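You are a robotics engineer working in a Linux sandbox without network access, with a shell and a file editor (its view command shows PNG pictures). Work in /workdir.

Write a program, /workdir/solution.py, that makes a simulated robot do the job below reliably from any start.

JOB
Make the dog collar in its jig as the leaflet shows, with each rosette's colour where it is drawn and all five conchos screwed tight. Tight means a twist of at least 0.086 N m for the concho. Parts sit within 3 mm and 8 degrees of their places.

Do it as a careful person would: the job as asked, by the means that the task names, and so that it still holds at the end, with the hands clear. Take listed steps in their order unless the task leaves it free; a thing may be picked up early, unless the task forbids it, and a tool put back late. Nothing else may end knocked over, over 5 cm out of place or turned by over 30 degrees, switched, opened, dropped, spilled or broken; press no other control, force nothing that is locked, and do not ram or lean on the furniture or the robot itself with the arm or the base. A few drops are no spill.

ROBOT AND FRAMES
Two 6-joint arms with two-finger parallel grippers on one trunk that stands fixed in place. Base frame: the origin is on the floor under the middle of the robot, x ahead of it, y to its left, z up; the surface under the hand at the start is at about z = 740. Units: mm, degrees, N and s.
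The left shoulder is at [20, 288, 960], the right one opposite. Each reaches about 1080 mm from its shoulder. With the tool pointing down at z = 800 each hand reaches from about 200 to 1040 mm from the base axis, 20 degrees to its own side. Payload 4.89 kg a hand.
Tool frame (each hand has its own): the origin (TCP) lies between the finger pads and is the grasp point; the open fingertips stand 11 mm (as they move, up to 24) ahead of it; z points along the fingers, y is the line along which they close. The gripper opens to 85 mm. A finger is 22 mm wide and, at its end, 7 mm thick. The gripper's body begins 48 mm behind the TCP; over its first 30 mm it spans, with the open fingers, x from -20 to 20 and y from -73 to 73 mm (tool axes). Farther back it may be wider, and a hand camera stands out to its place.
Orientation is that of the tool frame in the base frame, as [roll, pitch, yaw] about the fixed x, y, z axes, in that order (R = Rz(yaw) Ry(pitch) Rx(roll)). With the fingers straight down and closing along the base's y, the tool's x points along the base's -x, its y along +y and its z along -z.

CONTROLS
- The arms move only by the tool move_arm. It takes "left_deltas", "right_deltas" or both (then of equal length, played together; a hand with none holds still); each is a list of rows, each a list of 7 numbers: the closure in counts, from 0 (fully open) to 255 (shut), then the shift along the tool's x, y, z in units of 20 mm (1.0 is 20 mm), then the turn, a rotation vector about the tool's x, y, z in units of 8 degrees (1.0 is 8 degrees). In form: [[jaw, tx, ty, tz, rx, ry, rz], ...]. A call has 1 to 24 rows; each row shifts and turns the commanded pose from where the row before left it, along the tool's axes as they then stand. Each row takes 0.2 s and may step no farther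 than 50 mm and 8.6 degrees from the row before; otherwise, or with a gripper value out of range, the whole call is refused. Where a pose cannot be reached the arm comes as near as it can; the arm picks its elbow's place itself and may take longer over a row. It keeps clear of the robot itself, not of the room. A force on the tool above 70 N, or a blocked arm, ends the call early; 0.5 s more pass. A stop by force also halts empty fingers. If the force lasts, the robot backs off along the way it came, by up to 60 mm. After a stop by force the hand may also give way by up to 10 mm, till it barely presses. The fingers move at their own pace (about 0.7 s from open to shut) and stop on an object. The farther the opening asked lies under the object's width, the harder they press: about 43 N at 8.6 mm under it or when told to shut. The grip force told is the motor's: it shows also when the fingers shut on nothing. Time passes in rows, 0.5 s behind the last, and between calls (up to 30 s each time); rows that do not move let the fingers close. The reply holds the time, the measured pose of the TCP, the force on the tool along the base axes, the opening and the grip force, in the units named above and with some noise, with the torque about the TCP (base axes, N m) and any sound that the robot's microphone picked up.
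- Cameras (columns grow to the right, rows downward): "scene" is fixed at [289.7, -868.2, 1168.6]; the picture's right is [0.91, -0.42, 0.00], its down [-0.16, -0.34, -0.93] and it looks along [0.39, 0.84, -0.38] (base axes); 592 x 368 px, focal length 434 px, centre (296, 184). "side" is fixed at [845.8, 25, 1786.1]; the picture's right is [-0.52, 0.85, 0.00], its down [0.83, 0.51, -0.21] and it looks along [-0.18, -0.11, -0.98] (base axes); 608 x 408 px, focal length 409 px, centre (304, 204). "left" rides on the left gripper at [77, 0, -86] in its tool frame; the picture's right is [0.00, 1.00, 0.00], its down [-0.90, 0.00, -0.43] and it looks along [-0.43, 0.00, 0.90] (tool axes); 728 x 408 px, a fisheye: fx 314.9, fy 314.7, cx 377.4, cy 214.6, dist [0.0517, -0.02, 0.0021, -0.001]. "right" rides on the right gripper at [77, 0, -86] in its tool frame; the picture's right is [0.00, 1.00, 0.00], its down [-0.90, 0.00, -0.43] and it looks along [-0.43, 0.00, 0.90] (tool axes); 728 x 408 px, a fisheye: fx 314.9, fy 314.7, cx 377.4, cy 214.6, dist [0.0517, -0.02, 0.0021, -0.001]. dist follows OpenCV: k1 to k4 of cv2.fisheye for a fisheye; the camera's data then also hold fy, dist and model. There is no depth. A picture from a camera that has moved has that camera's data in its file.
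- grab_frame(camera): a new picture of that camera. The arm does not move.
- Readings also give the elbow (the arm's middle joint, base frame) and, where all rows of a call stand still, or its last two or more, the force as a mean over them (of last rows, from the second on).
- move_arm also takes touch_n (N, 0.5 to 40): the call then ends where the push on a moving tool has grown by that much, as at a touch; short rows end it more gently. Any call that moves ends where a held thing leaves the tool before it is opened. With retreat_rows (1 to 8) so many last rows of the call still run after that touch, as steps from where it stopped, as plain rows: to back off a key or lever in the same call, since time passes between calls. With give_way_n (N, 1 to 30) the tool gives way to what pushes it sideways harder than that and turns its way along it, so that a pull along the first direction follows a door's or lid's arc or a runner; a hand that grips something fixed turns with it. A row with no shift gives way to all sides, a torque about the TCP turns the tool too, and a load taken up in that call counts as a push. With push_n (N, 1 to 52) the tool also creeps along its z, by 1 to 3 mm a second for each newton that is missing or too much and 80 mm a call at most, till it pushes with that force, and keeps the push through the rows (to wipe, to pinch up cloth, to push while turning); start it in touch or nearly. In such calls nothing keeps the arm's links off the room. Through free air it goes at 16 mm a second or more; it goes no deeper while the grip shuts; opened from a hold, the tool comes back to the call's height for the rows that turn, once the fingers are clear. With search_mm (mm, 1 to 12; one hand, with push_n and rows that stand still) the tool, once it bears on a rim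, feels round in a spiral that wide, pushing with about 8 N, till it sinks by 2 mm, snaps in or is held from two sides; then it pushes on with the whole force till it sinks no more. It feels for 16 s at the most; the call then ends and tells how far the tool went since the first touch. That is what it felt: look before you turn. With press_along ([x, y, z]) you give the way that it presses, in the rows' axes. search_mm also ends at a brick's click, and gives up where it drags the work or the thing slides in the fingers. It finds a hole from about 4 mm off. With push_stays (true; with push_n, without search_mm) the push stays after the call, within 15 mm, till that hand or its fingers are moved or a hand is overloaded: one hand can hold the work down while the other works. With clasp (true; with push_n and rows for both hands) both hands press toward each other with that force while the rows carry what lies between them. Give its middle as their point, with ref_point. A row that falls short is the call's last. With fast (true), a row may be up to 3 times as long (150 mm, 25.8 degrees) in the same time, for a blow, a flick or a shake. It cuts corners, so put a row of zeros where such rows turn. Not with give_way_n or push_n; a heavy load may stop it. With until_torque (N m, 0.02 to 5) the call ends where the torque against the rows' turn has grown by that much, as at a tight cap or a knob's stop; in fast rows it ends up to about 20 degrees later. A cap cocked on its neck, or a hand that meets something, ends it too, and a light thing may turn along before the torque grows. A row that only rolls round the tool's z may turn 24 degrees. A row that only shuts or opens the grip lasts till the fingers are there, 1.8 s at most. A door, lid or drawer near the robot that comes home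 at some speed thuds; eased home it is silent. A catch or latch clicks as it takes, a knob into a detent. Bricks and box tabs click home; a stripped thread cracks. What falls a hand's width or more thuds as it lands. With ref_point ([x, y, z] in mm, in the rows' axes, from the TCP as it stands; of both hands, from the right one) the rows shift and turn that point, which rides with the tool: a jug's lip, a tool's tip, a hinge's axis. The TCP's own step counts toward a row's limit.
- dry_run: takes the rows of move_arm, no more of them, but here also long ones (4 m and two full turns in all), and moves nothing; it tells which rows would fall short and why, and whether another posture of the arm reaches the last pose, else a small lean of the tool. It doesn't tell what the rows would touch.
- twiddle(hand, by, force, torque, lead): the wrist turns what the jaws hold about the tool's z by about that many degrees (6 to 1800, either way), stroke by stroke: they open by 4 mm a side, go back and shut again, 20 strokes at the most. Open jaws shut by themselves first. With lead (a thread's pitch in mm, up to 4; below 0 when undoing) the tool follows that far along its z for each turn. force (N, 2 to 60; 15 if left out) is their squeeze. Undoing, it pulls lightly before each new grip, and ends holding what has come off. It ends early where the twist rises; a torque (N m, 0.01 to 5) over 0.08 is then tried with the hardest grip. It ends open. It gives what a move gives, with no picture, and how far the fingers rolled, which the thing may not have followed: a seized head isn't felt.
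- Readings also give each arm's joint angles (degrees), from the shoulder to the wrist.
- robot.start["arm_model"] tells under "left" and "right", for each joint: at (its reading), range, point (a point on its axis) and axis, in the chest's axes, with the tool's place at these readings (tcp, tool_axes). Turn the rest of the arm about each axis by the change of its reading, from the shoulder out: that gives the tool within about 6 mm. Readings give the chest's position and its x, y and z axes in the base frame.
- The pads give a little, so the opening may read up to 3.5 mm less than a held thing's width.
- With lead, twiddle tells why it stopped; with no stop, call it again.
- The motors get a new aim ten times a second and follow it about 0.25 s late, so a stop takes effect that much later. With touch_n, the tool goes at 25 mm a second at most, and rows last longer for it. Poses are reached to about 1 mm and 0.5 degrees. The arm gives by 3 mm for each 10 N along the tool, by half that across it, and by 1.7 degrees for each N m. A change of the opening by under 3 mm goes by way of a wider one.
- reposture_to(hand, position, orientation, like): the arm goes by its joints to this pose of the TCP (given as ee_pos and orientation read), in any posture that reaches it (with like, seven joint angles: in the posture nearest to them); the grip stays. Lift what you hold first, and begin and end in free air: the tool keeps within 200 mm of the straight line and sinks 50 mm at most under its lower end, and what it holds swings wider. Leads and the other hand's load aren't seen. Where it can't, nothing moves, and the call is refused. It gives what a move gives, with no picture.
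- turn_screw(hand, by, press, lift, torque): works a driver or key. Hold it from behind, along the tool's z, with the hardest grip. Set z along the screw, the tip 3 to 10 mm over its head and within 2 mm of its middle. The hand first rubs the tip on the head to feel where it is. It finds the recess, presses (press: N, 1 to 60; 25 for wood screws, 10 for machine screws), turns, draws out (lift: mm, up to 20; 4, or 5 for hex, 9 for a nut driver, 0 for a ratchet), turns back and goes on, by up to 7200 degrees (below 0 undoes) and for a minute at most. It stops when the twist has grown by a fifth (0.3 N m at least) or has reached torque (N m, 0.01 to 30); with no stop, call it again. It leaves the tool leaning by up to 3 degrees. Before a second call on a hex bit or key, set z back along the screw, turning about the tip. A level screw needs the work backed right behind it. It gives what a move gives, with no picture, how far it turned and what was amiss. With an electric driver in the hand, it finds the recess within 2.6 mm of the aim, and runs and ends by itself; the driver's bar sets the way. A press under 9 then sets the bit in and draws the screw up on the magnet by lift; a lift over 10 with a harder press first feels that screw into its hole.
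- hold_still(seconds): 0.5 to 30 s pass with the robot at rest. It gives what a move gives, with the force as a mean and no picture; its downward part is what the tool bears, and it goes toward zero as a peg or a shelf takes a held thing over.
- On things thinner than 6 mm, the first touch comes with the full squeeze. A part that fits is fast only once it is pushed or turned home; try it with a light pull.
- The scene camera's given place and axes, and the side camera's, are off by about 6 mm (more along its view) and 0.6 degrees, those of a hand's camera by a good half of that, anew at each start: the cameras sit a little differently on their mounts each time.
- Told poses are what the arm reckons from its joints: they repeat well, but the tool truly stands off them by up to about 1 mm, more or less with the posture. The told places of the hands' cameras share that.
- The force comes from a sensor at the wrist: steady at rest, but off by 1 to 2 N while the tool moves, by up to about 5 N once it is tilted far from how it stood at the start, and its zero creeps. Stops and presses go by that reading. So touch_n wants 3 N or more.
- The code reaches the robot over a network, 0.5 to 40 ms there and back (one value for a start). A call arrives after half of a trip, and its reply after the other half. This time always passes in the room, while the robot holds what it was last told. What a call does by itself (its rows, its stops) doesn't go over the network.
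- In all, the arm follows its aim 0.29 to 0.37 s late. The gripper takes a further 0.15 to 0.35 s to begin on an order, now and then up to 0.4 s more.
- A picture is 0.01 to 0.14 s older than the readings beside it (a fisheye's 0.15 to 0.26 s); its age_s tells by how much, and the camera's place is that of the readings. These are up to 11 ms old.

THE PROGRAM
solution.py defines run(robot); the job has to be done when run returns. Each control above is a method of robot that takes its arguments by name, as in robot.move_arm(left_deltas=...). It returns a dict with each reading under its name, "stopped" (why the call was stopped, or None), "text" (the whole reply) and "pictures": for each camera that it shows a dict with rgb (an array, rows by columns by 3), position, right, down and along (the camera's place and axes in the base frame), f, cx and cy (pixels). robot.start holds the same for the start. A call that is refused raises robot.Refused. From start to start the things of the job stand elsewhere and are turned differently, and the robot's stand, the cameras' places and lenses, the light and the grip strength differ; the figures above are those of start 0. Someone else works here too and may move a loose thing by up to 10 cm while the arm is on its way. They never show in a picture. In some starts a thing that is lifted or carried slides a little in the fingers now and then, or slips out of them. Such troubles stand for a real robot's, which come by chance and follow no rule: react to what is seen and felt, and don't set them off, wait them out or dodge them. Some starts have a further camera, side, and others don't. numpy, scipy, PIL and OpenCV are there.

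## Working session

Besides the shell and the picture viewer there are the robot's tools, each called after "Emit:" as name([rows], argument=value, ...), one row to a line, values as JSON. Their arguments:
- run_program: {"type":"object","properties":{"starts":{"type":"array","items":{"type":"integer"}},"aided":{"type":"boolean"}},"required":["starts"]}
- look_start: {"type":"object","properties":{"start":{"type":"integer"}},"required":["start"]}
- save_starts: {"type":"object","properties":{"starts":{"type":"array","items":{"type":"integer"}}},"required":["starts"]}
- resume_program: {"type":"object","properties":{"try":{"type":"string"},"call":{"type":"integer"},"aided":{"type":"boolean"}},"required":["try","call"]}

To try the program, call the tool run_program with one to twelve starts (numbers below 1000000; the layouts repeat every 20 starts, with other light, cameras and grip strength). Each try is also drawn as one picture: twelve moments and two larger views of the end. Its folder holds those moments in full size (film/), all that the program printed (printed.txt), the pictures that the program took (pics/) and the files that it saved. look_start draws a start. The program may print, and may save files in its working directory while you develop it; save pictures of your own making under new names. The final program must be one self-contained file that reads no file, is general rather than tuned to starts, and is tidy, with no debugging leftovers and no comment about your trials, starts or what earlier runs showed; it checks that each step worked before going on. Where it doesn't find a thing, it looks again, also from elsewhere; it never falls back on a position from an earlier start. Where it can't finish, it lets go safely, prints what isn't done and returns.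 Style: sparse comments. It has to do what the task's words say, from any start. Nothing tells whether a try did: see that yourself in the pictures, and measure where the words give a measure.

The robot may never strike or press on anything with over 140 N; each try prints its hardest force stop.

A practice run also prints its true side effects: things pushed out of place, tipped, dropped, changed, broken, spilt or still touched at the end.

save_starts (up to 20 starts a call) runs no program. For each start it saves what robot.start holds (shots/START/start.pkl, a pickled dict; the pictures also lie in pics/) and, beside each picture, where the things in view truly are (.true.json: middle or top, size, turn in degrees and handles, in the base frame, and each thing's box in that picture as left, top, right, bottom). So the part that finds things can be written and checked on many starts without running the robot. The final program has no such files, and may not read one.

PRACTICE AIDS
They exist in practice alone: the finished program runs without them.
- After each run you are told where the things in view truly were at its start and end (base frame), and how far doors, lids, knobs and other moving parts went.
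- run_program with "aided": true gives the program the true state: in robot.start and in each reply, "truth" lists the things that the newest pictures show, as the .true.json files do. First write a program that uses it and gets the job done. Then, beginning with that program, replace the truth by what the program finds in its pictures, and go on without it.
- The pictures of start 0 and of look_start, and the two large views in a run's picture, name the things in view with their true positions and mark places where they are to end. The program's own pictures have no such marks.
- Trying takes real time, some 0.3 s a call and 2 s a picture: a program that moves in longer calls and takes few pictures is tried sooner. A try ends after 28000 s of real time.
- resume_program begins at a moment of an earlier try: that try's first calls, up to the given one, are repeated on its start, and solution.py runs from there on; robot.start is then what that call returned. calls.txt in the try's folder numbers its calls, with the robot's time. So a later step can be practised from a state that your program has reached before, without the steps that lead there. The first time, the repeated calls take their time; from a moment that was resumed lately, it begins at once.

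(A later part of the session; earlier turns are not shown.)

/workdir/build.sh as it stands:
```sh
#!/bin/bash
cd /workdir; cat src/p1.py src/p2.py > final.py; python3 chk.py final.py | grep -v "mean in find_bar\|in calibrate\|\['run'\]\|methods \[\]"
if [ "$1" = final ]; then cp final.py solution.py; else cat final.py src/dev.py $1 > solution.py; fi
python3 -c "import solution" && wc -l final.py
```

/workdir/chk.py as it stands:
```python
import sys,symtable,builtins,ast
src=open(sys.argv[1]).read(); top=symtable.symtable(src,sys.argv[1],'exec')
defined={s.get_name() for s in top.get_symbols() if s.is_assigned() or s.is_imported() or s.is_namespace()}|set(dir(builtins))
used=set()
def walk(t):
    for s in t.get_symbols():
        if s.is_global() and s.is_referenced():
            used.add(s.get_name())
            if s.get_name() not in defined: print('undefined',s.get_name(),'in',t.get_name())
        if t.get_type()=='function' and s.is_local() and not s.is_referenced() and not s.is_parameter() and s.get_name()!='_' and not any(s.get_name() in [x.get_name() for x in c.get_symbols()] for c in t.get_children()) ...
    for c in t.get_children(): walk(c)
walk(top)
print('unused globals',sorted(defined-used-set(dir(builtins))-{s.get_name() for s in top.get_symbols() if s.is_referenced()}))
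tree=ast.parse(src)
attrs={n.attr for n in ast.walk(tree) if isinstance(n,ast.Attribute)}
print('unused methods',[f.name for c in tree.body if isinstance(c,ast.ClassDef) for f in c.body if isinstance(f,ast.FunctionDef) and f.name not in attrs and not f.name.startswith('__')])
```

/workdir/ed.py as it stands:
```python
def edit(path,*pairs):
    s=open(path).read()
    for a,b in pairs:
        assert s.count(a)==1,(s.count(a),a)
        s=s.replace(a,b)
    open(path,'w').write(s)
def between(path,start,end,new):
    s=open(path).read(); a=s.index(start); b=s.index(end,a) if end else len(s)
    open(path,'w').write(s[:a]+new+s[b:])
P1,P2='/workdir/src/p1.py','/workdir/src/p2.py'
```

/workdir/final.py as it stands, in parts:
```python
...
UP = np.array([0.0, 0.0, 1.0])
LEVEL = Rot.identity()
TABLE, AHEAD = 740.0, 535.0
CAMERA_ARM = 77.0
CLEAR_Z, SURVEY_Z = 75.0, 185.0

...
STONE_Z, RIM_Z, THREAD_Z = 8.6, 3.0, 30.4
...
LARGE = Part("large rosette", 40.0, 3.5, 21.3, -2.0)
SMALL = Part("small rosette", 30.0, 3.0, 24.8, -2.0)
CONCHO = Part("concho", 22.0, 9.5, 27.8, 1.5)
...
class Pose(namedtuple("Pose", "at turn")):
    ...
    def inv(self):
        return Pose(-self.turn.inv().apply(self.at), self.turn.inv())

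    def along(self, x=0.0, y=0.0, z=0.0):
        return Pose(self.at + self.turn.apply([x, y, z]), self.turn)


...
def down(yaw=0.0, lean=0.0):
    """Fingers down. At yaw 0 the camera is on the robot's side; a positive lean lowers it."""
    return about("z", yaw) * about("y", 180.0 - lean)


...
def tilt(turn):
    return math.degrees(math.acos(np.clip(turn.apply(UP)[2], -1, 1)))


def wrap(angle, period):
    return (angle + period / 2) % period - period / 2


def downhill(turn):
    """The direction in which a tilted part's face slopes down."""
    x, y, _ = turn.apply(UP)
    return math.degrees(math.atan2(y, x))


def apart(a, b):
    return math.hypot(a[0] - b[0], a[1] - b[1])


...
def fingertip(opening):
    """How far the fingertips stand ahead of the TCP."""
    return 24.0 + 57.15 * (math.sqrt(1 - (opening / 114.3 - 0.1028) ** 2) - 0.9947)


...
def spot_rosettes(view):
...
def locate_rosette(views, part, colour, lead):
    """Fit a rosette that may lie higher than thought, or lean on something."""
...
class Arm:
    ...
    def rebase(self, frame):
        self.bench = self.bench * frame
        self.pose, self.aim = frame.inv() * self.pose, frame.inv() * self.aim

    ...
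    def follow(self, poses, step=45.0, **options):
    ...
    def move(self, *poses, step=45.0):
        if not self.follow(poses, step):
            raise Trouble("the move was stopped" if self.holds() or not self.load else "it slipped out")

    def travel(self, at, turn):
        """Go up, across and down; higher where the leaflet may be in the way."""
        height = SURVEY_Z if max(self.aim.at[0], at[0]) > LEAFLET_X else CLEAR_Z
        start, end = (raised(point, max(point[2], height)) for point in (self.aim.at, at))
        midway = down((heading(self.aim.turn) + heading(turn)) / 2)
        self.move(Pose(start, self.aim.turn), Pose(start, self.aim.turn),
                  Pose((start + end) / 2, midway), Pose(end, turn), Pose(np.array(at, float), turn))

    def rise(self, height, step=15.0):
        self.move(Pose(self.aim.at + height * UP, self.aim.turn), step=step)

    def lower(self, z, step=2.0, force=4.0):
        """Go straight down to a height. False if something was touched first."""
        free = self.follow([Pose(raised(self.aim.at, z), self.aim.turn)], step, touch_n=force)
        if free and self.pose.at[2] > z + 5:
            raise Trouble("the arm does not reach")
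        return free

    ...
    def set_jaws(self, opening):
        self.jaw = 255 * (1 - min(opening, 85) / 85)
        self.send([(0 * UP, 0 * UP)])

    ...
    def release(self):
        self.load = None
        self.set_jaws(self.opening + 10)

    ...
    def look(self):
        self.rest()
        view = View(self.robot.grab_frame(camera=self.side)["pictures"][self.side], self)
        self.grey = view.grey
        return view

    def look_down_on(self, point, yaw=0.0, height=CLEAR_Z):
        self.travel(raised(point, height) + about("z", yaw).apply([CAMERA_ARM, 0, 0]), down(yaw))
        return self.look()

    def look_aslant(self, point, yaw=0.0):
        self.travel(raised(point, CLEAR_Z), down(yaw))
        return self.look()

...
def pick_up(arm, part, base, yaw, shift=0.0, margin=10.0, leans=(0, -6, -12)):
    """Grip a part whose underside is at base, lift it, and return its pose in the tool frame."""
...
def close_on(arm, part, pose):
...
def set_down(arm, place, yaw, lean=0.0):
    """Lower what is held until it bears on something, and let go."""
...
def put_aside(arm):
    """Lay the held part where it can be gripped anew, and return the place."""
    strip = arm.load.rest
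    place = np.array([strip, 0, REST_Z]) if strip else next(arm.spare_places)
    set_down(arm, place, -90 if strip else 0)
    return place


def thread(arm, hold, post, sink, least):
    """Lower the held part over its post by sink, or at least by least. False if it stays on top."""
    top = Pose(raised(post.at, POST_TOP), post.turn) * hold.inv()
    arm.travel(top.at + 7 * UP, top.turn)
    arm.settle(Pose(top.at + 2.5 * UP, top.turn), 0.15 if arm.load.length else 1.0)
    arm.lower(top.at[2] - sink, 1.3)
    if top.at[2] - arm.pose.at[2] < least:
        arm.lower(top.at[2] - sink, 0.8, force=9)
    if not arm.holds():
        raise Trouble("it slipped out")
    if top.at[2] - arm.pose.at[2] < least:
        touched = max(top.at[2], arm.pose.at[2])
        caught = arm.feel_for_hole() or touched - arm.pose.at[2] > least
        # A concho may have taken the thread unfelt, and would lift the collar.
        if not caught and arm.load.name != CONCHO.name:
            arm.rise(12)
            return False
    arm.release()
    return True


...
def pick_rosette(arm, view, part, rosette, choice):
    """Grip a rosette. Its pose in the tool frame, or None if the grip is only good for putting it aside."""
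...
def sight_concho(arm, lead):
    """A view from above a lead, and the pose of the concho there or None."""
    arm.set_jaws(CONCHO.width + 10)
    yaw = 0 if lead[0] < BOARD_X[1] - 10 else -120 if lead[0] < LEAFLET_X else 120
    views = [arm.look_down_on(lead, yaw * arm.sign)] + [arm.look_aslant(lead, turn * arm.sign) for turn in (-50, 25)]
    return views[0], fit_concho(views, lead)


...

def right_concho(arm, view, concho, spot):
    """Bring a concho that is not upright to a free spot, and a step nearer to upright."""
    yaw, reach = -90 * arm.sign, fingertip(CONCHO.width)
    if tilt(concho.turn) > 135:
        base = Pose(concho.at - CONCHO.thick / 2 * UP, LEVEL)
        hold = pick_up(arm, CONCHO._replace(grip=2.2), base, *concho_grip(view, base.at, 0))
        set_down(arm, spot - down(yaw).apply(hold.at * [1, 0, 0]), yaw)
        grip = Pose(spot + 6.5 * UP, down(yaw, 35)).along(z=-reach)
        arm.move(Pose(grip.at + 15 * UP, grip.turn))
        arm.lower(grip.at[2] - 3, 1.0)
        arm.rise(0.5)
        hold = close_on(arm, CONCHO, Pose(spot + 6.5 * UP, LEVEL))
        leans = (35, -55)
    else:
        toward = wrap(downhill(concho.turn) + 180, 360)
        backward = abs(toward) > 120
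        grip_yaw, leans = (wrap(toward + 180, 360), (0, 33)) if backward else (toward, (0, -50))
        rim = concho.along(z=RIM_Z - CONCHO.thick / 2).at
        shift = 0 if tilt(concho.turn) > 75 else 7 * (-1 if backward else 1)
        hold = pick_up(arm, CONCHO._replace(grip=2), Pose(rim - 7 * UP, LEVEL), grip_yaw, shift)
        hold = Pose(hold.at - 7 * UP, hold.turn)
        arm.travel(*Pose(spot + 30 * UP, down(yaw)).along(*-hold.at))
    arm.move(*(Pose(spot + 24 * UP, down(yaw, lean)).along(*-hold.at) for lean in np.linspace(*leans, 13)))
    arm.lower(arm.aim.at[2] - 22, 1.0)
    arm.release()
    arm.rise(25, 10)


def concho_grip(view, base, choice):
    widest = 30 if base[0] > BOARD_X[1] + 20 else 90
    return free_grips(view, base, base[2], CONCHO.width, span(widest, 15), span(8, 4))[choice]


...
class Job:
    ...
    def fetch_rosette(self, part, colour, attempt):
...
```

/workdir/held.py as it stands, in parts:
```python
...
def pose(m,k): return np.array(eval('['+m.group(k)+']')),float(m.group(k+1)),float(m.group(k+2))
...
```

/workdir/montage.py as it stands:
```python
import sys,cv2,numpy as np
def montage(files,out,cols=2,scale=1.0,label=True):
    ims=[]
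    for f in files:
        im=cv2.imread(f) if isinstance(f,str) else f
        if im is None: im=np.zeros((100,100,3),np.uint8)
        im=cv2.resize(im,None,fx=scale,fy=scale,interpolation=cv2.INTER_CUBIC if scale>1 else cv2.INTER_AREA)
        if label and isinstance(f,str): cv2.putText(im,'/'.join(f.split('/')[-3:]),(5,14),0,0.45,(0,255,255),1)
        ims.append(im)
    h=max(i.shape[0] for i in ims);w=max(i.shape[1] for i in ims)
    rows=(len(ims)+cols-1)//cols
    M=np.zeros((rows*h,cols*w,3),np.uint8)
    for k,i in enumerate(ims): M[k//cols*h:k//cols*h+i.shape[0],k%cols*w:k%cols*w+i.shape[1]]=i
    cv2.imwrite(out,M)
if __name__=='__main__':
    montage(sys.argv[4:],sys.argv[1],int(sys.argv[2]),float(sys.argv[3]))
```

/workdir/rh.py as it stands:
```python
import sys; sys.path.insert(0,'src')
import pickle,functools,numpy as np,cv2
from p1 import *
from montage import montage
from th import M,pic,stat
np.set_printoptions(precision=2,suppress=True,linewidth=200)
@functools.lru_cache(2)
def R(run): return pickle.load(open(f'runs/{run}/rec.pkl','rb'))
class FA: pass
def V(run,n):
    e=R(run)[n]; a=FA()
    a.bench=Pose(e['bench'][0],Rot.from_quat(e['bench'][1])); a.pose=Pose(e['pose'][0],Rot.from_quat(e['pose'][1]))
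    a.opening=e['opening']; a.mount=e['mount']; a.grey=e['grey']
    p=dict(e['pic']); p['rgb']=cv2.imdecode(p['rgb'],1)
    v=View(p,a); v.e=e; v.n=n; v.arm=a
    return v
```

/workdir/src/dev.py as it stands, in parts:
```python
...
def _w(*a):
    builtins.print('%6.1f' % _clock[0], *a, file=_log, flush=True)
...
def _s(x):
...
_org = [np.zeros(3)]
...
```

```bash
cd /workdir && python3 - <<'EOF'
from rh import *
rec=R('036_start339'); st={}
for e in rec: st[e['side']]=(list(map(float,e['bench'][0])),list(map(float,e['bench'][1])),list(map(float,e['mount'])),complex(e['grey']))
open('f_head.py','w').write('''

def _restore(spy, body):
    ST=%r
    _org[0]=np.array([535.,105,752])
    pics={s: spy.r.grab_frame(camera=s)['pictures'][s] for s in ST}
    spy.start=dict(spy.r.hold_still(seconds=0.5),pictures=pics)
    def work(self):
        for a in (self.left,self.right):
            at,q,m,g=ST[a.side]; a.rebase(a.bench.inv()*Pose(np.array(at),Rot.from_quat(q))); a.mount=np.array(m); a.grey=g
            a.jaw=255*(1-a.opening/85)
        self.arm=self.right
        body(self)
    Job.work=work
'''%st)
EOF
cat > f_body.py <<'EOF'
def _faults(spy):
    def body(job):
        arm = job.arm; lead = np.array([-44., -425, -3]); spot = np.array([95., -190, 0])
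        def say(t): _w(t, _s(arm.pose), arm.opening, arm.stopped)
        for k in range(4):
            view, concho = sight_concho(arm, lead)
            if not concho or tilt(concho.turn) < 135: break
            yaw, reach = 90, fingertip(22)
            base = Pose(concho.at - CONCHO.thick / 2 * UP, LEVEL)
            hold = pick_up(arm, CONCHO._replace(grip=2.2), base, *concho_grip(view, base.at, 0))
            set_down(arm, spot - down(yaw).apply(hold.at * [1, 0, 0]), yaw)
            arm.look()
            grip = Pose(spot + 6.5 * UP, down(yaw, 35)).along(z=-reach)
            arm.move(Pose(grip.at + 15 * UP, grip.turn)); say('above')
            arm.lower(grip.at[2] - 3, 1.0); say('low')
            arm.rise(0.5); say('risen')
            _w('tips', arm.pose.along(z=reach).at, arm.pose.along(z=fingertip(arm.opening)).at)
            arm.look()
            arm.set_jaws(11); say('closed'); arm.look()
            arm.follow([Pose(arm.aim.at + 22 * UP, arm.aim.turn)], 15); say('lifted'); arm.look()
            if arm.opening > 17: arm.lower(arm.aim.at[2] - 22, 1.5)
            arm.set_jaws(30); arm.rise(25); lead = spot + STONE_Z * UP
    _restore(spy, body)
EOF
./build.sh "f_head.py f_body.py"
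```

```text
unused local profiles in fit_strip
unused local widened in find_post_row
1301 final.py
```

Emit:
resume_program(try="035_start339", call=1004, aided=true)

```text
start 339: the program ran to its end; ended at 1455 s after 17 calls; force stops 0; side effects: none; picture: runs/037_start339/film.png
truly, at the start (base frame, mm): face strap middle [620.0, 105.0, 764.0], turned -90.0 degrees; inlay strip middle [680.0, 105.0, 763.0], turned -90.0 degrees; large rosette middle [650.0, 435.0, 763.0], turned -90.0 degrees; large rosette middle [575.0, -155.0, 763.0], turned -90.0 degrees; large rosette middle [505.0, 435.0, 763.0], turned -90.0 degrees; large rosette middle [575.0, -225.0, 763.0], turned -90.0 degrees; large rosette middle [575.0, 365.0, 763.0], turned -90.0 degrees; small rosette middle [505.0, -155.0, 762.0], turned -90.0 degrees; small rosette middle [505.0, 365.0, 762.0], turned -90.0 degrees; small rosette middle [650.0, -225.0, 762.0], turned -90.0 degrees; small rosette middle [575.0, 435.0, 762.0], turned -90.0 degrees; small rosette middle [505.0, -225.0, 762.0], turned -90.0 degrees; concho middle [424.0, 63.0, 745.0], turned -102.0 degrees; concho middle [757.0, 345.0, 745.0], turned -175.0 degrees; concho middle [744.0, 30.0, 745.0], turned 171.0 degrees; concho middle [489.0, -308.0, 745.0], turned 105.0 degrees
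truly, at the end (base frame, mm): face strap middle [536.0, 105.0, 770.0], turned -90.0 degrees; inlay strip middle [535.0, 105.0, 772.0], turned -90.0 degrees; large rosette middle [535.0, 217.0, 775.0], turned -90.0 degrees; large rosette middle [536.0, 161.0, 775.0], turned -90.0 degrees; large rosette middle [535.0, -7.0, 775.0], turned -91.0 degrees; large rosette middle [535.0, 49.0, 775.0], turned -91.0 degrees; large rosette middle [536.0, 105.0, 775.0], turned -90.0 degrees; small rosette middle [535.0, 217.0, 778.0], turned -90.0 degrees; small rosette middle [536.0, 105.0, 778.0], turned 58.0 degrees; small rosette middle [536.0, 49.0, 778.0], turned -91.0 degrees; small rosette middle [536.0, 161.0, 778.0], turned -90.0 degrees; small rosette middle [535.0, -7.0, 778.0], turned -92.0 degrees; concho middle [535.0, 105.0, 785.0], turned -115.0 degrees; concho middle [535.0, 217.0, 785.0], turned 175.0 degrees; concho middle [535.0, -7.0, 785.0], turned 159.0 degrees; concho middle [637.0, -70.0, 757.0], turned -132.0 degrees
1455 Not done: measuring with the left hand, measuring with the right hand, the face strap, the inlay strip, large rosette 1 (cream), large rosette 2 (teal), large rosette 3 (cream), large rosette 4 (teal), large rosette 5 (cream), small rosette 1 (teal), small rosette 2 (red), small rosette 3 (red), small rosette 4 (red), small rosette 5 (teal), concho 1, concho 2, concho 3, concho 4, concho 5
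```

```bash
cd /workdir && cut -c1-250 runs/037_start339/log.txt; head -3 runs/037_start339/calls.txt; tail -20 runs/037_start339/calls.txt | tr '\n' ';'; ls runs/037_start339/pics
```

```text
1440.7 TRUTH face [1,0,18] y-90 t0 inlay[0,0,20] y-90 t0 large[0,112,23] y-90 t0 large[1,56,23] y-90 t0 large[0,-112,23] y-91 t0 large[0,-56,23] y-91 t0 large[1,0,23] y-90 t0 small[0,112,26] y-90 t0 small[1,0,26] y58 t180 small[1,-56,26] y-91 t0 smal
1449.0 fit_concho [[V0 V1 V2] [ -44. -425.   -3.]] -> None
1455.0 PRINT Not done: measuring with the left hand, measuring with the right hand, the face strap, the inlay strip, large rosette 1 (cream), large rosette 2 (teal), large rosette 3 (cream), large rosette 4 (teal), large rosette 5 (cream), small rose
1 1.6 s move_arm
2 4.5 s move_arm
3 7.0 s move_arm
1002 1434.3 s move_arm;1003 1435.3 s hold_still;1004 1435.3 s grab_frame;1005 1435.3 s grab_frame;1006 1435.3 s grab_frame;1007 1436.3 s hold_still;1008 1437.2 s move_arm;1009 1439.7 s move_arm;1010 1440.7 s hold_still;1011 1440.7 s grab_frame;1012 1443.6 s move_arm;1013 1444.6 s hold_still;1014 1444.6 s grab_frame;1015 1448.0 s move_arm;1016 1449.0 s hold_still;1017 1449.0 s grab_frame;1018 1450.2 s move_arm;1019 1451.1 s move_arm;1020 1452.1 s move_arm;1021 1455.0 s move_arm;1069_right.json
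1069_right.png
1070_left.json
1070_left.png
1071_right.json
1071_right.png
1076_right.json
1076_right.png
1079_right.json
1079_right.png
1082_right.json
1082_right.png
```

```bash
cd /workdir && python3 - <<'EOF'
from ed import *
between(P2,'def right_concho(','def concho_grip(','''def right_concho(arm, view, concho, spot):
    """Bring a concho that is not upright to a free spot, and a step nearer to upright."""
    if tilt(concho.turn) > 135:
        base = Pose(concho.at - CONCHO.thick / 2 * UP, LEVEL)
        hold = pick_up(arm, CONCHO._replace(grip=2.2), base, *concho_grip(view, base.at, 0))
        hold, leans = grip_leaning(arm, hold, spot, 6.0), (LEAN, LEAN - 90)
    else:
        toward = wrap(downhill(concho.turn) + 180, 360)
        backward = abs(toward) > 120
        grip_yaw, leans = (wrap(toward + 180, 360), (0, 33)) if backward else (toward, (0, -50))
        rim = concho.along(z=RIM_Z - CONCHO.thick / 2).at
        shift = 0 if tilt(concho.turn) > 75 else 7 * (-1 if backward else 1)
        hold = pick_up(arm, CONCHO._replace(grip=2), Pose(rim - 7 * UP, LEVEL), grip_yaw, shift)
        hold = Pose(hold.at - 7 * UP, hold.turn)
        arm.travel(*Pose(spot + 30 * UP, down(-90 * arm.sign)).along(*-hold.at))
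    tip_over(arm, hold, spot, leans)


''')
edit(P2,('''def thread(arm, hold, post, sink, least):''','''def grip_leaning(arm, hold, spot, beside):
    """Lay the held part on a spot and grip it anew, leaning, with the pads' low corners beside its middle."""
    part, yaw = arm.load, -90 * arm.sign
    set_down(arm, spot - down(yaw).apply(hold.at * [1, 0, 0]), yaw)
    grip = Pose(spot + [0, beside * arm.sign, 0], down(yaw, LEAN)).along(x=-FINGER / 2, z=-fingertip(part.width))
    arm.move(Pose(grip.at + 15 * UP, grip.turn))
    arm.lower(grip.at[2] - 3, 1.0)
    arm.rise(0.5)
    return close_on(arm, part, Pose(spot + 2 / 3 * part.thick * UP, LEVEL))


def tip_over(arm, hold, spot, leans):
    """Swing the held part from one lean to another, lower it onto a spot, and let go."""
    height = 27.0
    arm.move(*(Pose(spot + height * UP, down(-90 * arm.sign, lean)).along(*-hold.at)
               for lean in np.linspace(*leans, 15)))
    arm.lower(arm.aim.at[2] - height + 2, 1.0)
    arm.release()
    arm.rise(25, 10)


def thread(arm, hold, post, sink, least):'''))
edit(P1,('CAMERA_ARM = 77.0\n','CAMERA_ARM, FINGER, LEAN = 77.0, 22.0, 35.0\n'))
EOF
cat > f_body.py <<'EOF'
def _faults(spy):
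    def say(arm, t): _w(t, _s(arm.pose), arm.opening, arm.stopped)
    def body(job):
        arm = job.arm; lead = np.array([102., -175, 8]); spot = np.array([95., -190, 0])
        for d in (9, 9, 6, 6, 4, 6):
            view, concho = sight_concho(arm, lead)
            if not concho or tilt(concho.turn) < 135: break
            base = Pose(concho.at - CONCHO.thick / 2 * UP, LEVEL)
            hold = pick_up(arm, CONCHO._replace(grip=2.2), base, *concho_grip(view, base.at, 0))
            set_down(arm, spot - down(90).apply(hold.at * [1, 0, 0]), 90)
            grip = Pose(spot + [0, -d, 0], down(90, 35)).along(x=-11, z=-fingertip(22))
            arm.move(Pose(grip.at + 15 * UP, grip.turn))
            arm.lower(grip.at[2] - 3, 1.0)
            arm.rise(0.5)
            _w('D', d, 'corner', arm.pose.along(x=11, z=fingertip(arm.opening)).at)
            arm.look()
            arm.set_jaws(11); say(arm, 'closed'); arm.look()
            arm.follow([Pose(arm.aim.at + 22 * UP, arm.aim.turn)], 15); say(arm, 'lifted'); arm.look()
            if arm.opening > 17: arm.lower(arm.aim.at[2] - 22, 1.5)
            arm.set_jaws(30); arm.rise(25); lead = spot + STONE_Z * UP
    if spy.start.get('clock', 0) > 100: return _restore(spy, body)
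    _work = Job.work
    def flips(job, part, colour, attempt):
        if attempt > 1: return
        hold = job.fetch_rosette(part, colour, 0); arm = job.arm; spot = np.array([95., 190 * arm.sign, 0])
        for k in range(2):
            hold = grip_leaning(arm, hold, spot, 0.0)
            tip_over(arm, hold, spot, (LEAN, -72)); say(arm, 'tipped')
            lead = spot + [0, -0.6 * part.width * arm.sign, 3]
            arm.set_jaws(part.width + 10)
            view = arm.look_down_on(lead, height=110)
            L = [l for l in spot_rosettes(view) if (l.part, l.colour) == (part, colour) and apart(l.at, lead) < 80]
            _w('near', _s(L)); lead = min(L, key=lambda l: apart(l.at, lead)).at
            views = [arm.look_down_on(lead), arm.look_aslant(lead)]
            rosette = locate_rosette(views, part, colour, lead)
            hold = pick_rosette(arm, views[0], part, rosette, 0)
        put_aside(arm)
    def work(self):
        self.steps = self.steps[:2] + [('flip', lambda *a: flips(self, *a), p, c) for p, c in ((LARGE, 'cream'), (SMALL, 'red'), (LARGE, 'teal'), (SMALL, 'teal'))]
        _work(self)
    Job.work = work
EOF
./build.sh "f_head.py f_body.py"
```

```text
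unused local profiles in fit_strip
unused local widened in find_post_row
1312 final.py
```

Emit:
resume_program(try="035_start339", call=1004, aided=true)

```text
start 339: the program ran to its end; ended at 1748 s after 209 calls; force stops 0; side effects: none; picture: runs/038_start339/film.png
truly, at the start (base frame, mm): face strap middle [620.0, 105.0, 764.0], turned -90.0 degrees; inlay strip middle [680.0, 105.0, 763.0], turned -90.0 degrees; large rosette middle [650.0, 435.0, 763.0], turned -90.0 degrees; large rosette middle [575.0, -155.0, 763.0], turned -90.0 degrees; large rosette middle [505.0, 435.0, 763.0], turned -90.0 degrees; large rosette middle [575.0, -225.0, 763.0], turned -90.0 degrees; large rosette middle [575.0, 365.0, 763.0], turned -90.0 degrees; small rosette middle [505.0, -155.0, 762.0], turned -90.0 degrees; small rosette middle [505.0, 365.0, 762.0], turned -90.0 degrees; small rosette middle [650.0, -225.0, 762.0], turned -90.0 degrees; small rosette middle [575.0, 435.0, 762.0], turned -90.0 degrees; small rosette middle [505.0, -225.0, 762.0], turned -90.0 degrees; concho middle [424.0, 63.0, 745.0], turned -102.0 degrees; concho middle [757.0, 345.0, 745.0], turned -175.0 degrees; concho middle [744.0, 30.0, 745.0], turned 171.0 degrees; concho middle [489.0, -308.0, 745.0], turned 105.0 degrees
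truly, at the end (base frame, mm): face strap middle [536.0, 105.0, 770.0], turned -90.0 degrees; inlay strip middle [535.0, 105.0, 772.0], turned -90.0 degrees; large rosette middle [535.0, 217.0, 775.0], turned -90.0 degrees; large rosette middle [536.0, 161.0, 775.0], turned -90.0 degrees; large rosette middle [535.0, -7.0, 775.0], turned -91.0 degrees; large rosette middle [535.0, 49.0, 775.0], turned -91.0 degrees; large rosette middle [536.0, 105.0, 775.0], turned -90.0 degrees; small rosette middle [535.0, 217.0, 778.0], turned -90.0 degrees; small rosette middle [536.0, 105.0, 778.0], turned 58.0 degrees; small rosette middle [536.0, 49.0, 778.0], turned -91.0 degrees; small rosette middle [536.0, 161.0, 778.0], turned -90.0 degrees; small rosette middle [535.0, -7.0, 778.0], turned -92.0 degrees; concho middle [535.0, 105.0, 785.0], turned -115.0 degrees; concho middle [535.0, 217.0, 785.0], turned 175.0 degrees; concho middle [535.0, -7.0, 785.0], turned 159.0 degrees; concho middle [630.0, -84.0, 757.0], turned 50.0 degrees
1747 Not done: measuring with the left hand, measuring with the right hand, the face strap, the inlay strip, large rosette 1 (cream), large rosette 2 (teal), large rosette 3 (cream), large rosette 4 (teal), large rosette 5 (cream), small rosette 1 (teal), small rosette 2 (red), small rosette 3 (red), small rosette 4 (red), small rosette 5 (teal), concho 1, concho 2, concho 3, concho 4, concho 5
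```

Emit:
run_program(starts=[200,201,203,204,209,337], aided=true)

```text
start 200: the program ran to its end; ended at 449 s after 292 calls; force stops 0; side effects: collar large4 is still touched; picture: runs/039_start200/film.png
truly, at the start (base frame, mm): face strap middle [720.0, -45.0, 764.0], turned -90.0 degrees; inlay strip middle [780.0, -45.0, 763.0], turned -90.0 degrees; large rosette middle [750.0, 285.0, 763.0], turned -90.0 degrees; large rosette middle [675.0, -305.0, 763.0], turned -90.0 degrees; large rosette middle [605.0, 285.0, 763.0], turned -90.0 degrees; large rosette middle [675.0, -375.0, 763.0], turned -90.0 degrees; large rosette middle [675.0, 215.0, 763.0], turned -90.0 degrees; small rosette middle [605.0, -305.0, 762.0], turned -90.0 degrees; small rosette middle [605.0, 215.0, 762.0], turned -90.0 degrees; small rosette middle [750.0, -375.0, 762.0], turned -90.0 degrees; small rosette middle [675.0, 285.0, 762.0], turned -90.0 degrees; small rosette middle [605.0, -375.0, 762.0], turned -90.0 degrees; concho middle [837.0, 43.0, 745.0], turned 65.0 degrees; concho middle [845.0, -52.0, 745.0], turned -22.0 degrees; concho middle [808.0, 260.0, 757.0], turned 165.0 degrees; concho middle [902.0, -242.0, 745.0], turned 18.0 degrees
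truly, at the end (base frame, mm): face strap middle [723.0, -55.0, 764.0], turned -93.0 degrees; inlay strip middle [780.0, -45.0, 763.0], turned -90.0 degrees; large rosette middle [750.0, 285.0, 763.0], turned -90.0 degrees; large rosette middle [675.0, -305.0, 763.0], turned -90.0 degrees; large rosette middle [728.0, -13.0, 767.0], turned -69.0 degrees; large rosette middle [732.0, -217.0, 783.0], turned -19.0 degrees; large rosette middle [675.0, 215.0, 763.0], turned -90.0 degrees; small rosette middle [605.0, -305.0, 762.0], turned -90.0 degrees; small rosette middle [775.0, -9.0, 765.0], turned -82.0 degrees; small rosette middle [750.0, -375.0, 762.0], turned -90.0 degrees; small rosette middle [675.0, 285.0, 762.0], turned -90.0 degrees; small rosette middle [605.0, -375.0, 762.0], turned -90.0 degrees; concho middle [837.0, 43.0, 745.0], turned 65.0 degrees; concho middle [845.0, -52.0, 745.0], turned -22.0 degrees; concho middle [808.0, 260.0, 757.0], turned 165.0 degrees; concho middle [902.0, -242.0, 745.0], turned 18.0 degrees
  ~~~~~^^^^^^
  File "solution.py", line 1291, in work
    step(*arguments, attempt)
    ~~~~^^^^^^^^^^^^^^^^^^^^^
  File "solution.py", line 1468, in <lambda>
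    self.steps = self.steps[:2] + [('flip', lambda *a: flips(self, *a), p, c) for p, c in ((LARGE, 'cream'), (SMALL, 'red'), (LARGE, 'teal'), (SMALL, 'teal'))]
                                                       ~~~~~^^^^^^^^^^
  File "solution.py", line 1456, in flips
    hold = grip_leaning(arm, hold, spot, 0.0)
  File "solution.py", line 923, in grip_leaning
    set_down(arm, spot - down(yaw).apply(hold.at * [1, 0, 0]), yaw)
                                         ^^^^^^^
AttributeError: 'NoneType' object has no attribute 'at'

start 201: the program ran to its end; ended at 310 s after 201 calls; force stops 0; side effects: none; picture: runs/039_start201/film.png
truly, at the start (base frame, mm): face strap middle [670.0, 105.0, 764.0], turned -90.0 degrees; inlay strip middle [730.0, 105.0, 763.0], turned -90.0 degrees; large rosette middle [700.0, 435.0, 763.0], turned -90.0 degrees; large rosette middle [625.0, -155.0, 763.0], turned -90.0 degrees; large rosette middle [555.0, 435.0, 763.0], turned -90.0 degrees; large rosette middle [625.0, -225.0, 763.0], turned -90.0 degrees; large rosette middle [625.0, 365.0, 763.0], turned -90.0 degrees; small rosette middle [555.0, -155.0, 762.0], turned -90.0 degrees; small rosette middle [555.0, 365.0, 762.0], turned -90.0 degrees; small rosette middle [700.0, -225.0, 762.0], turned -90.0 degrees; small rosette middle [625.0, 435.0, 762.0], turned -90.0 degrees; small rosette middle [555.0, -225.0, 762.0], turned -90.0 degrees; concho middle [496.0, 121.0, 745.0], turned 102.0 degrees; concho middle [797.0, 294.0, 745.0], turned 69.0 degrees; concho middle [473.0, 221.0, 745.0], turned -103.0 degrees; concho middle [494.0, -29.0, 745.0], turned -71.0 degrees
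truly, at the end (base frame, mm): face strap middle [671.0, 101.0, 764.0], turned -91.0 degrees; inlay strip middle [730.0, 105.0, 763.0], turned -90.0 degrees; large rosette middle [683.0, 272.0, 754.0], turned 157.0 degrees; large rosette middle [625.0, -155.0, 763.0], turned -90.0 degrees; large rosette middle [683.0, 281.0, 757.0], turned -68.0 degrees; large rosette middle [625.0, -225.0, 763.0], turned -90.0 degrees; large rosette middle [625.0, 365.0, 763.0], turned -90.0 degrees; small rosette middle [555.0, -155.0, 762.0], turned -90.0 degrees; small rosette middle [555.0, 365.0, 762.0], turned -90.0 degrees; small rosette middle [700.0, -225.0, 762.0], turned -90.0 degrees; small rosette middle [625.0, 435.0, 762.0], turned -90.0 degrees; small rosette middle [555.0, -225.0, 762.0], turned -90.0 degrees; concho middle [496.0, 121.0, 745.0], turned 102.0 degrees; concho middle [797.0, 294.0, 745.0], turned 69.0 degrees; concho middle [473.0, 221.0, 745.0], turned -103.0 degrees; concho middle [494.0, -29.0, 745.0], turned -71.0 degrees
225 flip: it slipped out |  "solution.py", line 1291, in work
    step(*arguments, attempt)
    ~~~~^^^^^^^^^^^^^^^^^^^^^
  File "solution.py", line 1468, in <lambda>
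    self.steps = self.steps[:2] + [('flip', lambda *a: flips(self, *a), p, c) for p, c in ((LARGE, 'cream'), (SMALL, 'red'), (LARGE, 'teal'), (SMALL, 'teal'))]
                                                       ~~~~~^^^^^^^^^^
  File "solution.py", line 1465, in flips
    hold = pick_rosette(arm, views[0], part, rosette, 0)
  File "solution.py", line 1341, in g
    r = f(*a, **k)
  File "solution.py", line 1010, in pick_rosette
    bottom = rosette.at[2] - part.thick / 2
             ^^^^^^^^^^
AttributeError: 'NoneType' object has no attribute 'at'

start 203: the program ran to its end; ended at 525 s after 342 calls; force stops 0; side effects: collar large4 is still touched; picture: runs/039_start203/film.png
truly, at the start (base frame, mm): face strap middle [670.0, 105.0, 764.0], turned -90.0 degrees; inlay strip middle [730.0, 105.0, 763.0], turned -90.0 degrees; large rosette middle [700.0, 435.0, 763.0], turned -90.0 degrees; large rosette middle [625.0, -155.0, 763.0], turned -90.0 degrees; large rosette middle [555.0, 435.0, 763.0], turned -90.0 degrees; large rosette middle [625.0, -225.0, 763.0], turned -90.0 degrees; large rosette middle [625.0, 365.0, 763.0], turned -90.0 degrees; small rosette middle [555.0, -155.0, 762.0], turned -90.0 degrees; small rosette middle [555.0, 365.0, 762.0], turned -90.0 degrees; small rosette middle [700.0, -225.0, 762.0], turned -90.0 degrees; small rosette middle [625.0, 435.0, 762.0], turned -90.0 degrees; small rosette middle [555.0, -225.0, 762.0], turned -90.0 degrees; concho middle [486.0, 271.0, 745.0], turned -110.0 degrees; concho middle [494.0, 384.0, 745.0], turned 24.0 degrees; concho middle [791.0, 298.0, 745.0], turned -122.0 degrees; concho middle [830.0, -189.0, 745.0], turned 179.0 degrees
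truly, at the end (base frame, mm): face strap middle [678.0, 113.0, 769.0], turned -91.0 degrees; inlay strip middle [729.0, 105.0, 763.0], turned -90.0 degrees; large rosette middle [700.0, 435.0, 763.0], turned -90.0 degrees; large rosette middle [695.0, -83.0, 757.0], turned 10.0 degrees; large rosette middle [681.0, 151.0, 770.0], turned -68.0 degrees; large rosette middle [689.0, -47.0, 776.0], turned -35.0 degrees; large rosette middle [625.0, 365.0, 763.0], turned -90.0 degrees; small rosette middle [555.0, -155.0, 762.0], turned -90.0 degrees; small rosette middle [689.0, 294.0, 753.0], turned 71.0 degrees; small rosette middle [689.0, -85.0, 753.0], turned 4.0 degrees; small rosette middle [625.0, 435.0, 762.0], turned -90.0 degrees; small rosette middle [555.0, -225.0, 762.0], turned -90.0 degrees; concho middle [486.0, 271.0, 745.0], turned -110.0 degrees; concho middle [494.0, 384.0, 745.0], turned 24.0 degrees; concho middle [791.0, 298.0, 745.0], turned -122.0 degrees; concho middle [830.0, -189.0, 745.0], turned 179.0 degrees
346 flip: it slipped out | 392 flip: the small rosette is not in the fingers | 443 flip: the large rosette is not in the fingers |   ~~~~~^^^^^^
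  File "solution.py", line 1291, in work
    step(*arguments, attempt)
    ~~~~^^^^^^^^^^^^^^^^^^^^^
  File "solution.py", line 1468, in <lambda>
    self.steps = self.steps[:2] + [('flip', lambda *a: flips(self, *a), p, c) for p, c in ((LARGE, 'cream'), (SMALL, 'red'), (LARGE, 'teal'), (SMALL, 'teal'))]
                                                       ~~~~~^^^^^^^^^^
  File "solution.py", line 1456, in flips
    hold = grip_leaning(arm, hold, spot, 0.0)
  File "solution.py", line 923, in grip_leaning
    set_down(arm, spot - down(yaw).apply(hold.at * [1, 0, 0]), yaw)
                                         ^^^^^^^
AttributeError: 'NoneType' object has no attribute 'at'

start 204: the program ran to its end; ended at 670 s after 408 calls; force stops 0; side effects: collar large2 is still touched; collar large4 is still touched; picture: runs/039_start204/film.png
truly, at the start (base frame, mm): face strap middle [620.0, 55.0, 764.0], turned -90.0 degrees; inlay strip middle [680.0, 55.0, 763.0], turned -90.0 degrees; large rosette middle [650.0, 385.0, 763.0], turned -90.0 degrees; large rosette middle [575.0, -205.0, 763.0], turned -90.0 degrees; large rosette middle [505.0, 385.0, 763.0], turned -90.0 degrees; large rosette middle [575.0, -275.0, 763.0], turned -90.0 degrees; large rosette middle [575.0, 315.0, 763.0], turned -90.0 degrees; small rosette middle [505.0, -205.0, 762.0], turned -90.0 degrees; small rosette middle [505.0, 315.0, 762.0], turned -90.0 degrees; small rosette middle [650.0, -275.0, 762.0], turned -90.0 degrees; small rosette middle [575.0, 385.0, 762.0], turned -90.0 degrees; small rosette middle [505.0, -275.0, 762.0], turned -90.0 degrees; concho middle [410.0, 188.0, 745.0], turned -51.0 degrees; concho middle [739.0, 358.0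, 745.0], turned -117.0 degrees; concho middle [684.0, 432.0, 751.0], turned -11.0 degrees; concho middle [626.0, -210.0, 757.0], turned -161.0 degrees
truly, at the end (base frame, mm): face strap middle [624.0, 55.0, 764.0], turned -90.0 degrees; inlay strip middle [680.0, 55.0, 763.0], turned -90.0 degrees; large rosette middle [627.0, 93.0, 767.0], turned -112.0 degrees; large rosette middle [632.0, -120.0, 777.0], turned -111.0 degrees; large rosette middle [505.0, 385.0, 763.0], turned -90.0 degrees; large rosette middle [634.0, -110.0, 774.0], turned 20.0 degrees; large rosette middle [575.0, 315.0, 763.0], turned -90.0 degrees; small rosette middle [505.0, -205.0, 762.0], turned -90.0 degrees; small rosette middle [505.0, 315.0, 762.0], turned -90.0 degrees; small rosette middle [627.0, 22.0, 767.0], turned -67.0 degrees; small rosette middle [622.0, 242.0, 753.0], turned 113.0 degrees; small rosette middle [505.0, -275.0, 762.0], turned -90.0 degrees; concho middle [410.0, 188.0, 745.0], turned -51.0 degrees; concho middle [739.0, 358.0, 745.0], turned -117.0 degrees; concho middle [684.0, 432.0, 751.0], turned -14.0 degrees; concho middle [626.0, -210.0, 757.0], turned -161.0 degrees
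355 flip: it slipped out | 585 flip: it slipped out |   ~~~~~^^^^^^
  File "solution.py", line 1291, in work
    step(*arguments, attempt)
    ~~~~^^^^^^^^^^^^^^^^^^^^^
  File "solution.py", line 1468, in <lambda>
    self.steps = self.steps[:2] + [('flip', lambda *a: flips(self, *a), p, c) for p, c in ((LARGE, 'cream'), (SMALL, 'red'), (LARGE, 'teal'), (SMALL, 'teal'))]
                                                       ~~~~~^^^^^^^^^^
  File "solution.py", line 1456, in flips
    hold = grip_leaning(arm, hold, spot, 0.0)
  File "solution.py", line 923, in grip_leaning
    set_down(arm, spot - down(yaw).apply(hold.at * [1, 0, 0]), yaw)
                                         ^^^^^^^
AttributeError: 'NoneType' object has no attribute 'at'

start 209: the program ran to its end; ended at 642 s after 402 calls; force stops 0; side effects: none; picture: runs/039_start209/film.png
truly, at the start (base frame, mm): face strap middle [520.0, 105.0, 764.0], turned -90.0 degrees; inlay strip middle [580.0, 105.0, 763.0], turned -90.0 degrees; large rosette middle [550.0, 435.0, 763.0], turned -90.0 degrees; large rosette middle [475.0, -155.0, 763.0], turned -90.0 degrees; large rosette middle [405.0, 435.0, 763.0], turned -90.0 degrees; large rosette middle [475.0, -225.0, 763.0], turned -90.0 degrees; large rosette middle [475.0, 365.0, 763.0], turned -90.0 degrees; small rosette middle [405.0, -155.0, 762.0], turned -90.0 degrees; small rosette middle [405.0, 365.0, 762.0], turned -90.0 degrees; small rosette middle [550.0, -225.0, 762.0], turned -90.0 degrees; small rosette middle [475.0, 435.0, 762.0], turned -90.0 degrees; small rosette middle [405.0, -225.0, 762.0], turned -90.0 degrees; concho middle [489.0, 306.0, 757.0], turned -33.0 degrees; concho middle [343.0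, 419.0, 745.0], turned -21.0 degrees; concho middle [466.0, 519.0, 745.0], turned -112.0 degrees; concho middle [389.0, 109.0, 757.0], turned -176.0 degrees
truly, at the end (base frame, mm): face strap middle [524.0, 107.0, 764.0], turned -91.0 degrees; inlay strip middle [580.0, 105.0, 763.0], turned -90.0 degrees; large rosette middle [550.0, 435.0, 763.0], turned -90.0 degrees; large rosette middle [532.0, -60.0, 754.0], turned -22.0 degrees; large rosette middle [530.0, 145.0, 767.0], turned -68.0 degrees; large rosette middle [532.0, -69.0, 757.0], turned -113.0 degrees; large rosette middle [475.0, 366.0, 763.0], turned -90.0 degrees; small rosette middle [405.0, -155.0, 762.0], turned -90.0 degrees; small rosette middle [521.0, 294.0, 753.0], turned 110.0 degrees; small rosette middle [526.0, 74.0, 767.0], turned -112.0 degrees; small rosette middle [475.0, 435.0, 762.0], turned -90.0 degrees; small rosette middle [405.0, -225.0, 762.0], turned -90.0 degrees; concho middle [486.0, 307.0, 757.0], turned -34.0 degrees; concho middle [343.0, 419.0, 745.0], turned -21.0 degrees; concho middle [466.0, 519.0, 745.0], turned -112.0 degrees; concho middle [389.0, 109.0, 757.0], turned -176.0 degrees
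346 flip: it slipped out | 568 flip: it slipped out |  "solution.py", line 1291, in work
    step(*arguments, attempt)
    ~~~~^^^^^^^^^^^^^^^^^^^^^
  File "solution.py", line 1468, in <lambda>
    self.steps = self.steps[:2] + [('flip', lambda *a: flips(self, *a), p, c) for p, c in ((LARGE, 'cream'), (SMALL, 'red'), (LARGE, 'teal'), (SMALL, 'teal'))]
                                                       ~~~~~^^^^^^^^^^
  File "solution.py", line 1465, in flips
    hold = pick_rosette(arm, views[0], part, rosette, 0)
  File "solution.py", line 1341, in g
    r = f(*a, **k)
  File "solution.py", line 1010, in pick_rosette
    bottom = rosette.at[2] - part.thick / 2
             ^^^^^^^^^^
AttributeError: 'NoneType' object has no attribute 'at'

start 337: the program ran to its end; ended at 550 s after 349 calls; force stops 0; side effects: none; picture: runs/039_start337/film.png
truly, at the start (base frame, mm): face strap middle [520.0, 55.0, 764.0], turned -90.0 degrees; inlay strip middle [580.0, 55.0, 763.0], turned -90.0 degrees; large rosette middle [550.0, 385.0, 763.0], turned -90.0 degrees; large rosette middle [475.0, -205.0, 763.0], turned -90.0 degrees; large rosette middle [405.0, 385.0, 763.0], turned -90.0 degrees; large rosette middle [475.0, -275.0, 763.0], turned -90.0 degrees; large rosette middle [475.0, 315.0, 763.0], turned -90.0 degrees; small rosette middle [405.0, -205.0, 762.0], turned -90.0 degrees; small rosette middle [405.0, 315.0, 762.0], turned -90.0 degrees; small rosette middle [550.0, -275.0, 762.0], turned -90.0 degrees; small rosette middle [475.0, 385.0, 762.0], turned -90.0 degrees; small rosette middle [405.0, -275.0, 762.0], turned -90.0 degrees; concho middle [327.0, 397.0, 745.0], turned 20.0 degrees; concho middle [637.0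, 27.0, 745.0], turned -135.0 degrees; concho middle [672.0, 171.0, 745.0], turned -141.0 degrees; concho middle [589.0, -128.0, 757.0], turned -172.0 degrees
truly, at the end (base frame, mm): face strap middle [522.0, 53.0, 764.0], turned -91.0 degrees; inlay strip middle [580.0, 55.0, 763.0], turned -90.0 degrees; large rosette middle [550.0, 385.0, 763.0], turned -90.0 degrees; large rosette middle [538.0, -111.0, 754.0], turned -35.0 degrees; large rosette middle [526.0, 91.0, 767.0], turned -113.0 degrees; large rosette middle [535.0, -119.0, 757.0], turned -112.0 degrees; large rosette middle [475.0, 315.0, 763.0], turned -90.0 degrees; small rosette middle [405.0, -205.0, 762.0], turned -90.0 degrees; small rosette middle [575.0, 90.0, 765.0], turned -82.0 degrees; small rosette middle [550.0, -275.0, 762.0], turned -90.0 degrees; small rosette middle [475.0, 385.0, 762.0], turned -90.0 degrees; small rosette middle [405.0, -275.0, 762.0], turned -90.0 degrees; concho middle [327.0, 397.0, 745.0], turned 20.0 degrees; concho middle [637.0, 27.0, 745.0], turned -135.0 degrees; concho middle [672.0, 171.0, 745.0], turned -141.0 degrees; concho middle [589.0, -128.0, 757.0], turned -172.0 degrees
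475 flip: it slipped out |  "solution.py", line 1291, in work
    step(*arguments, attempt)
    ~~~~^^^^^^^^^^^^^^^^^^^^^
  File "solution.py", line 1468, in <lambda>
    self.steps = self.steps[:2] + [('flip', lambda *a: flips(self, *a), p, c) for p, c in ((LARGE, 'cream'), (SMALL, 'red'), (LARGE, 'teal'), (SMALL, 'teal'))]
                                                       ~~~~~^^^^^^^^^^
  File "solution.py", line 1465, in flips
    hold = pick_rosette(arm, views[0], part, rosette, 0)
  File "solution.py", line 1341, in g
    r = f(*a, **k)
  File "solution.py", line 1010, in pick_rosette
    bottom = rosette.at[2] - part.thick / 2
             ^^^^^^^^^^
AttributeError: 'NoneType' object has no attribute 'at'
```

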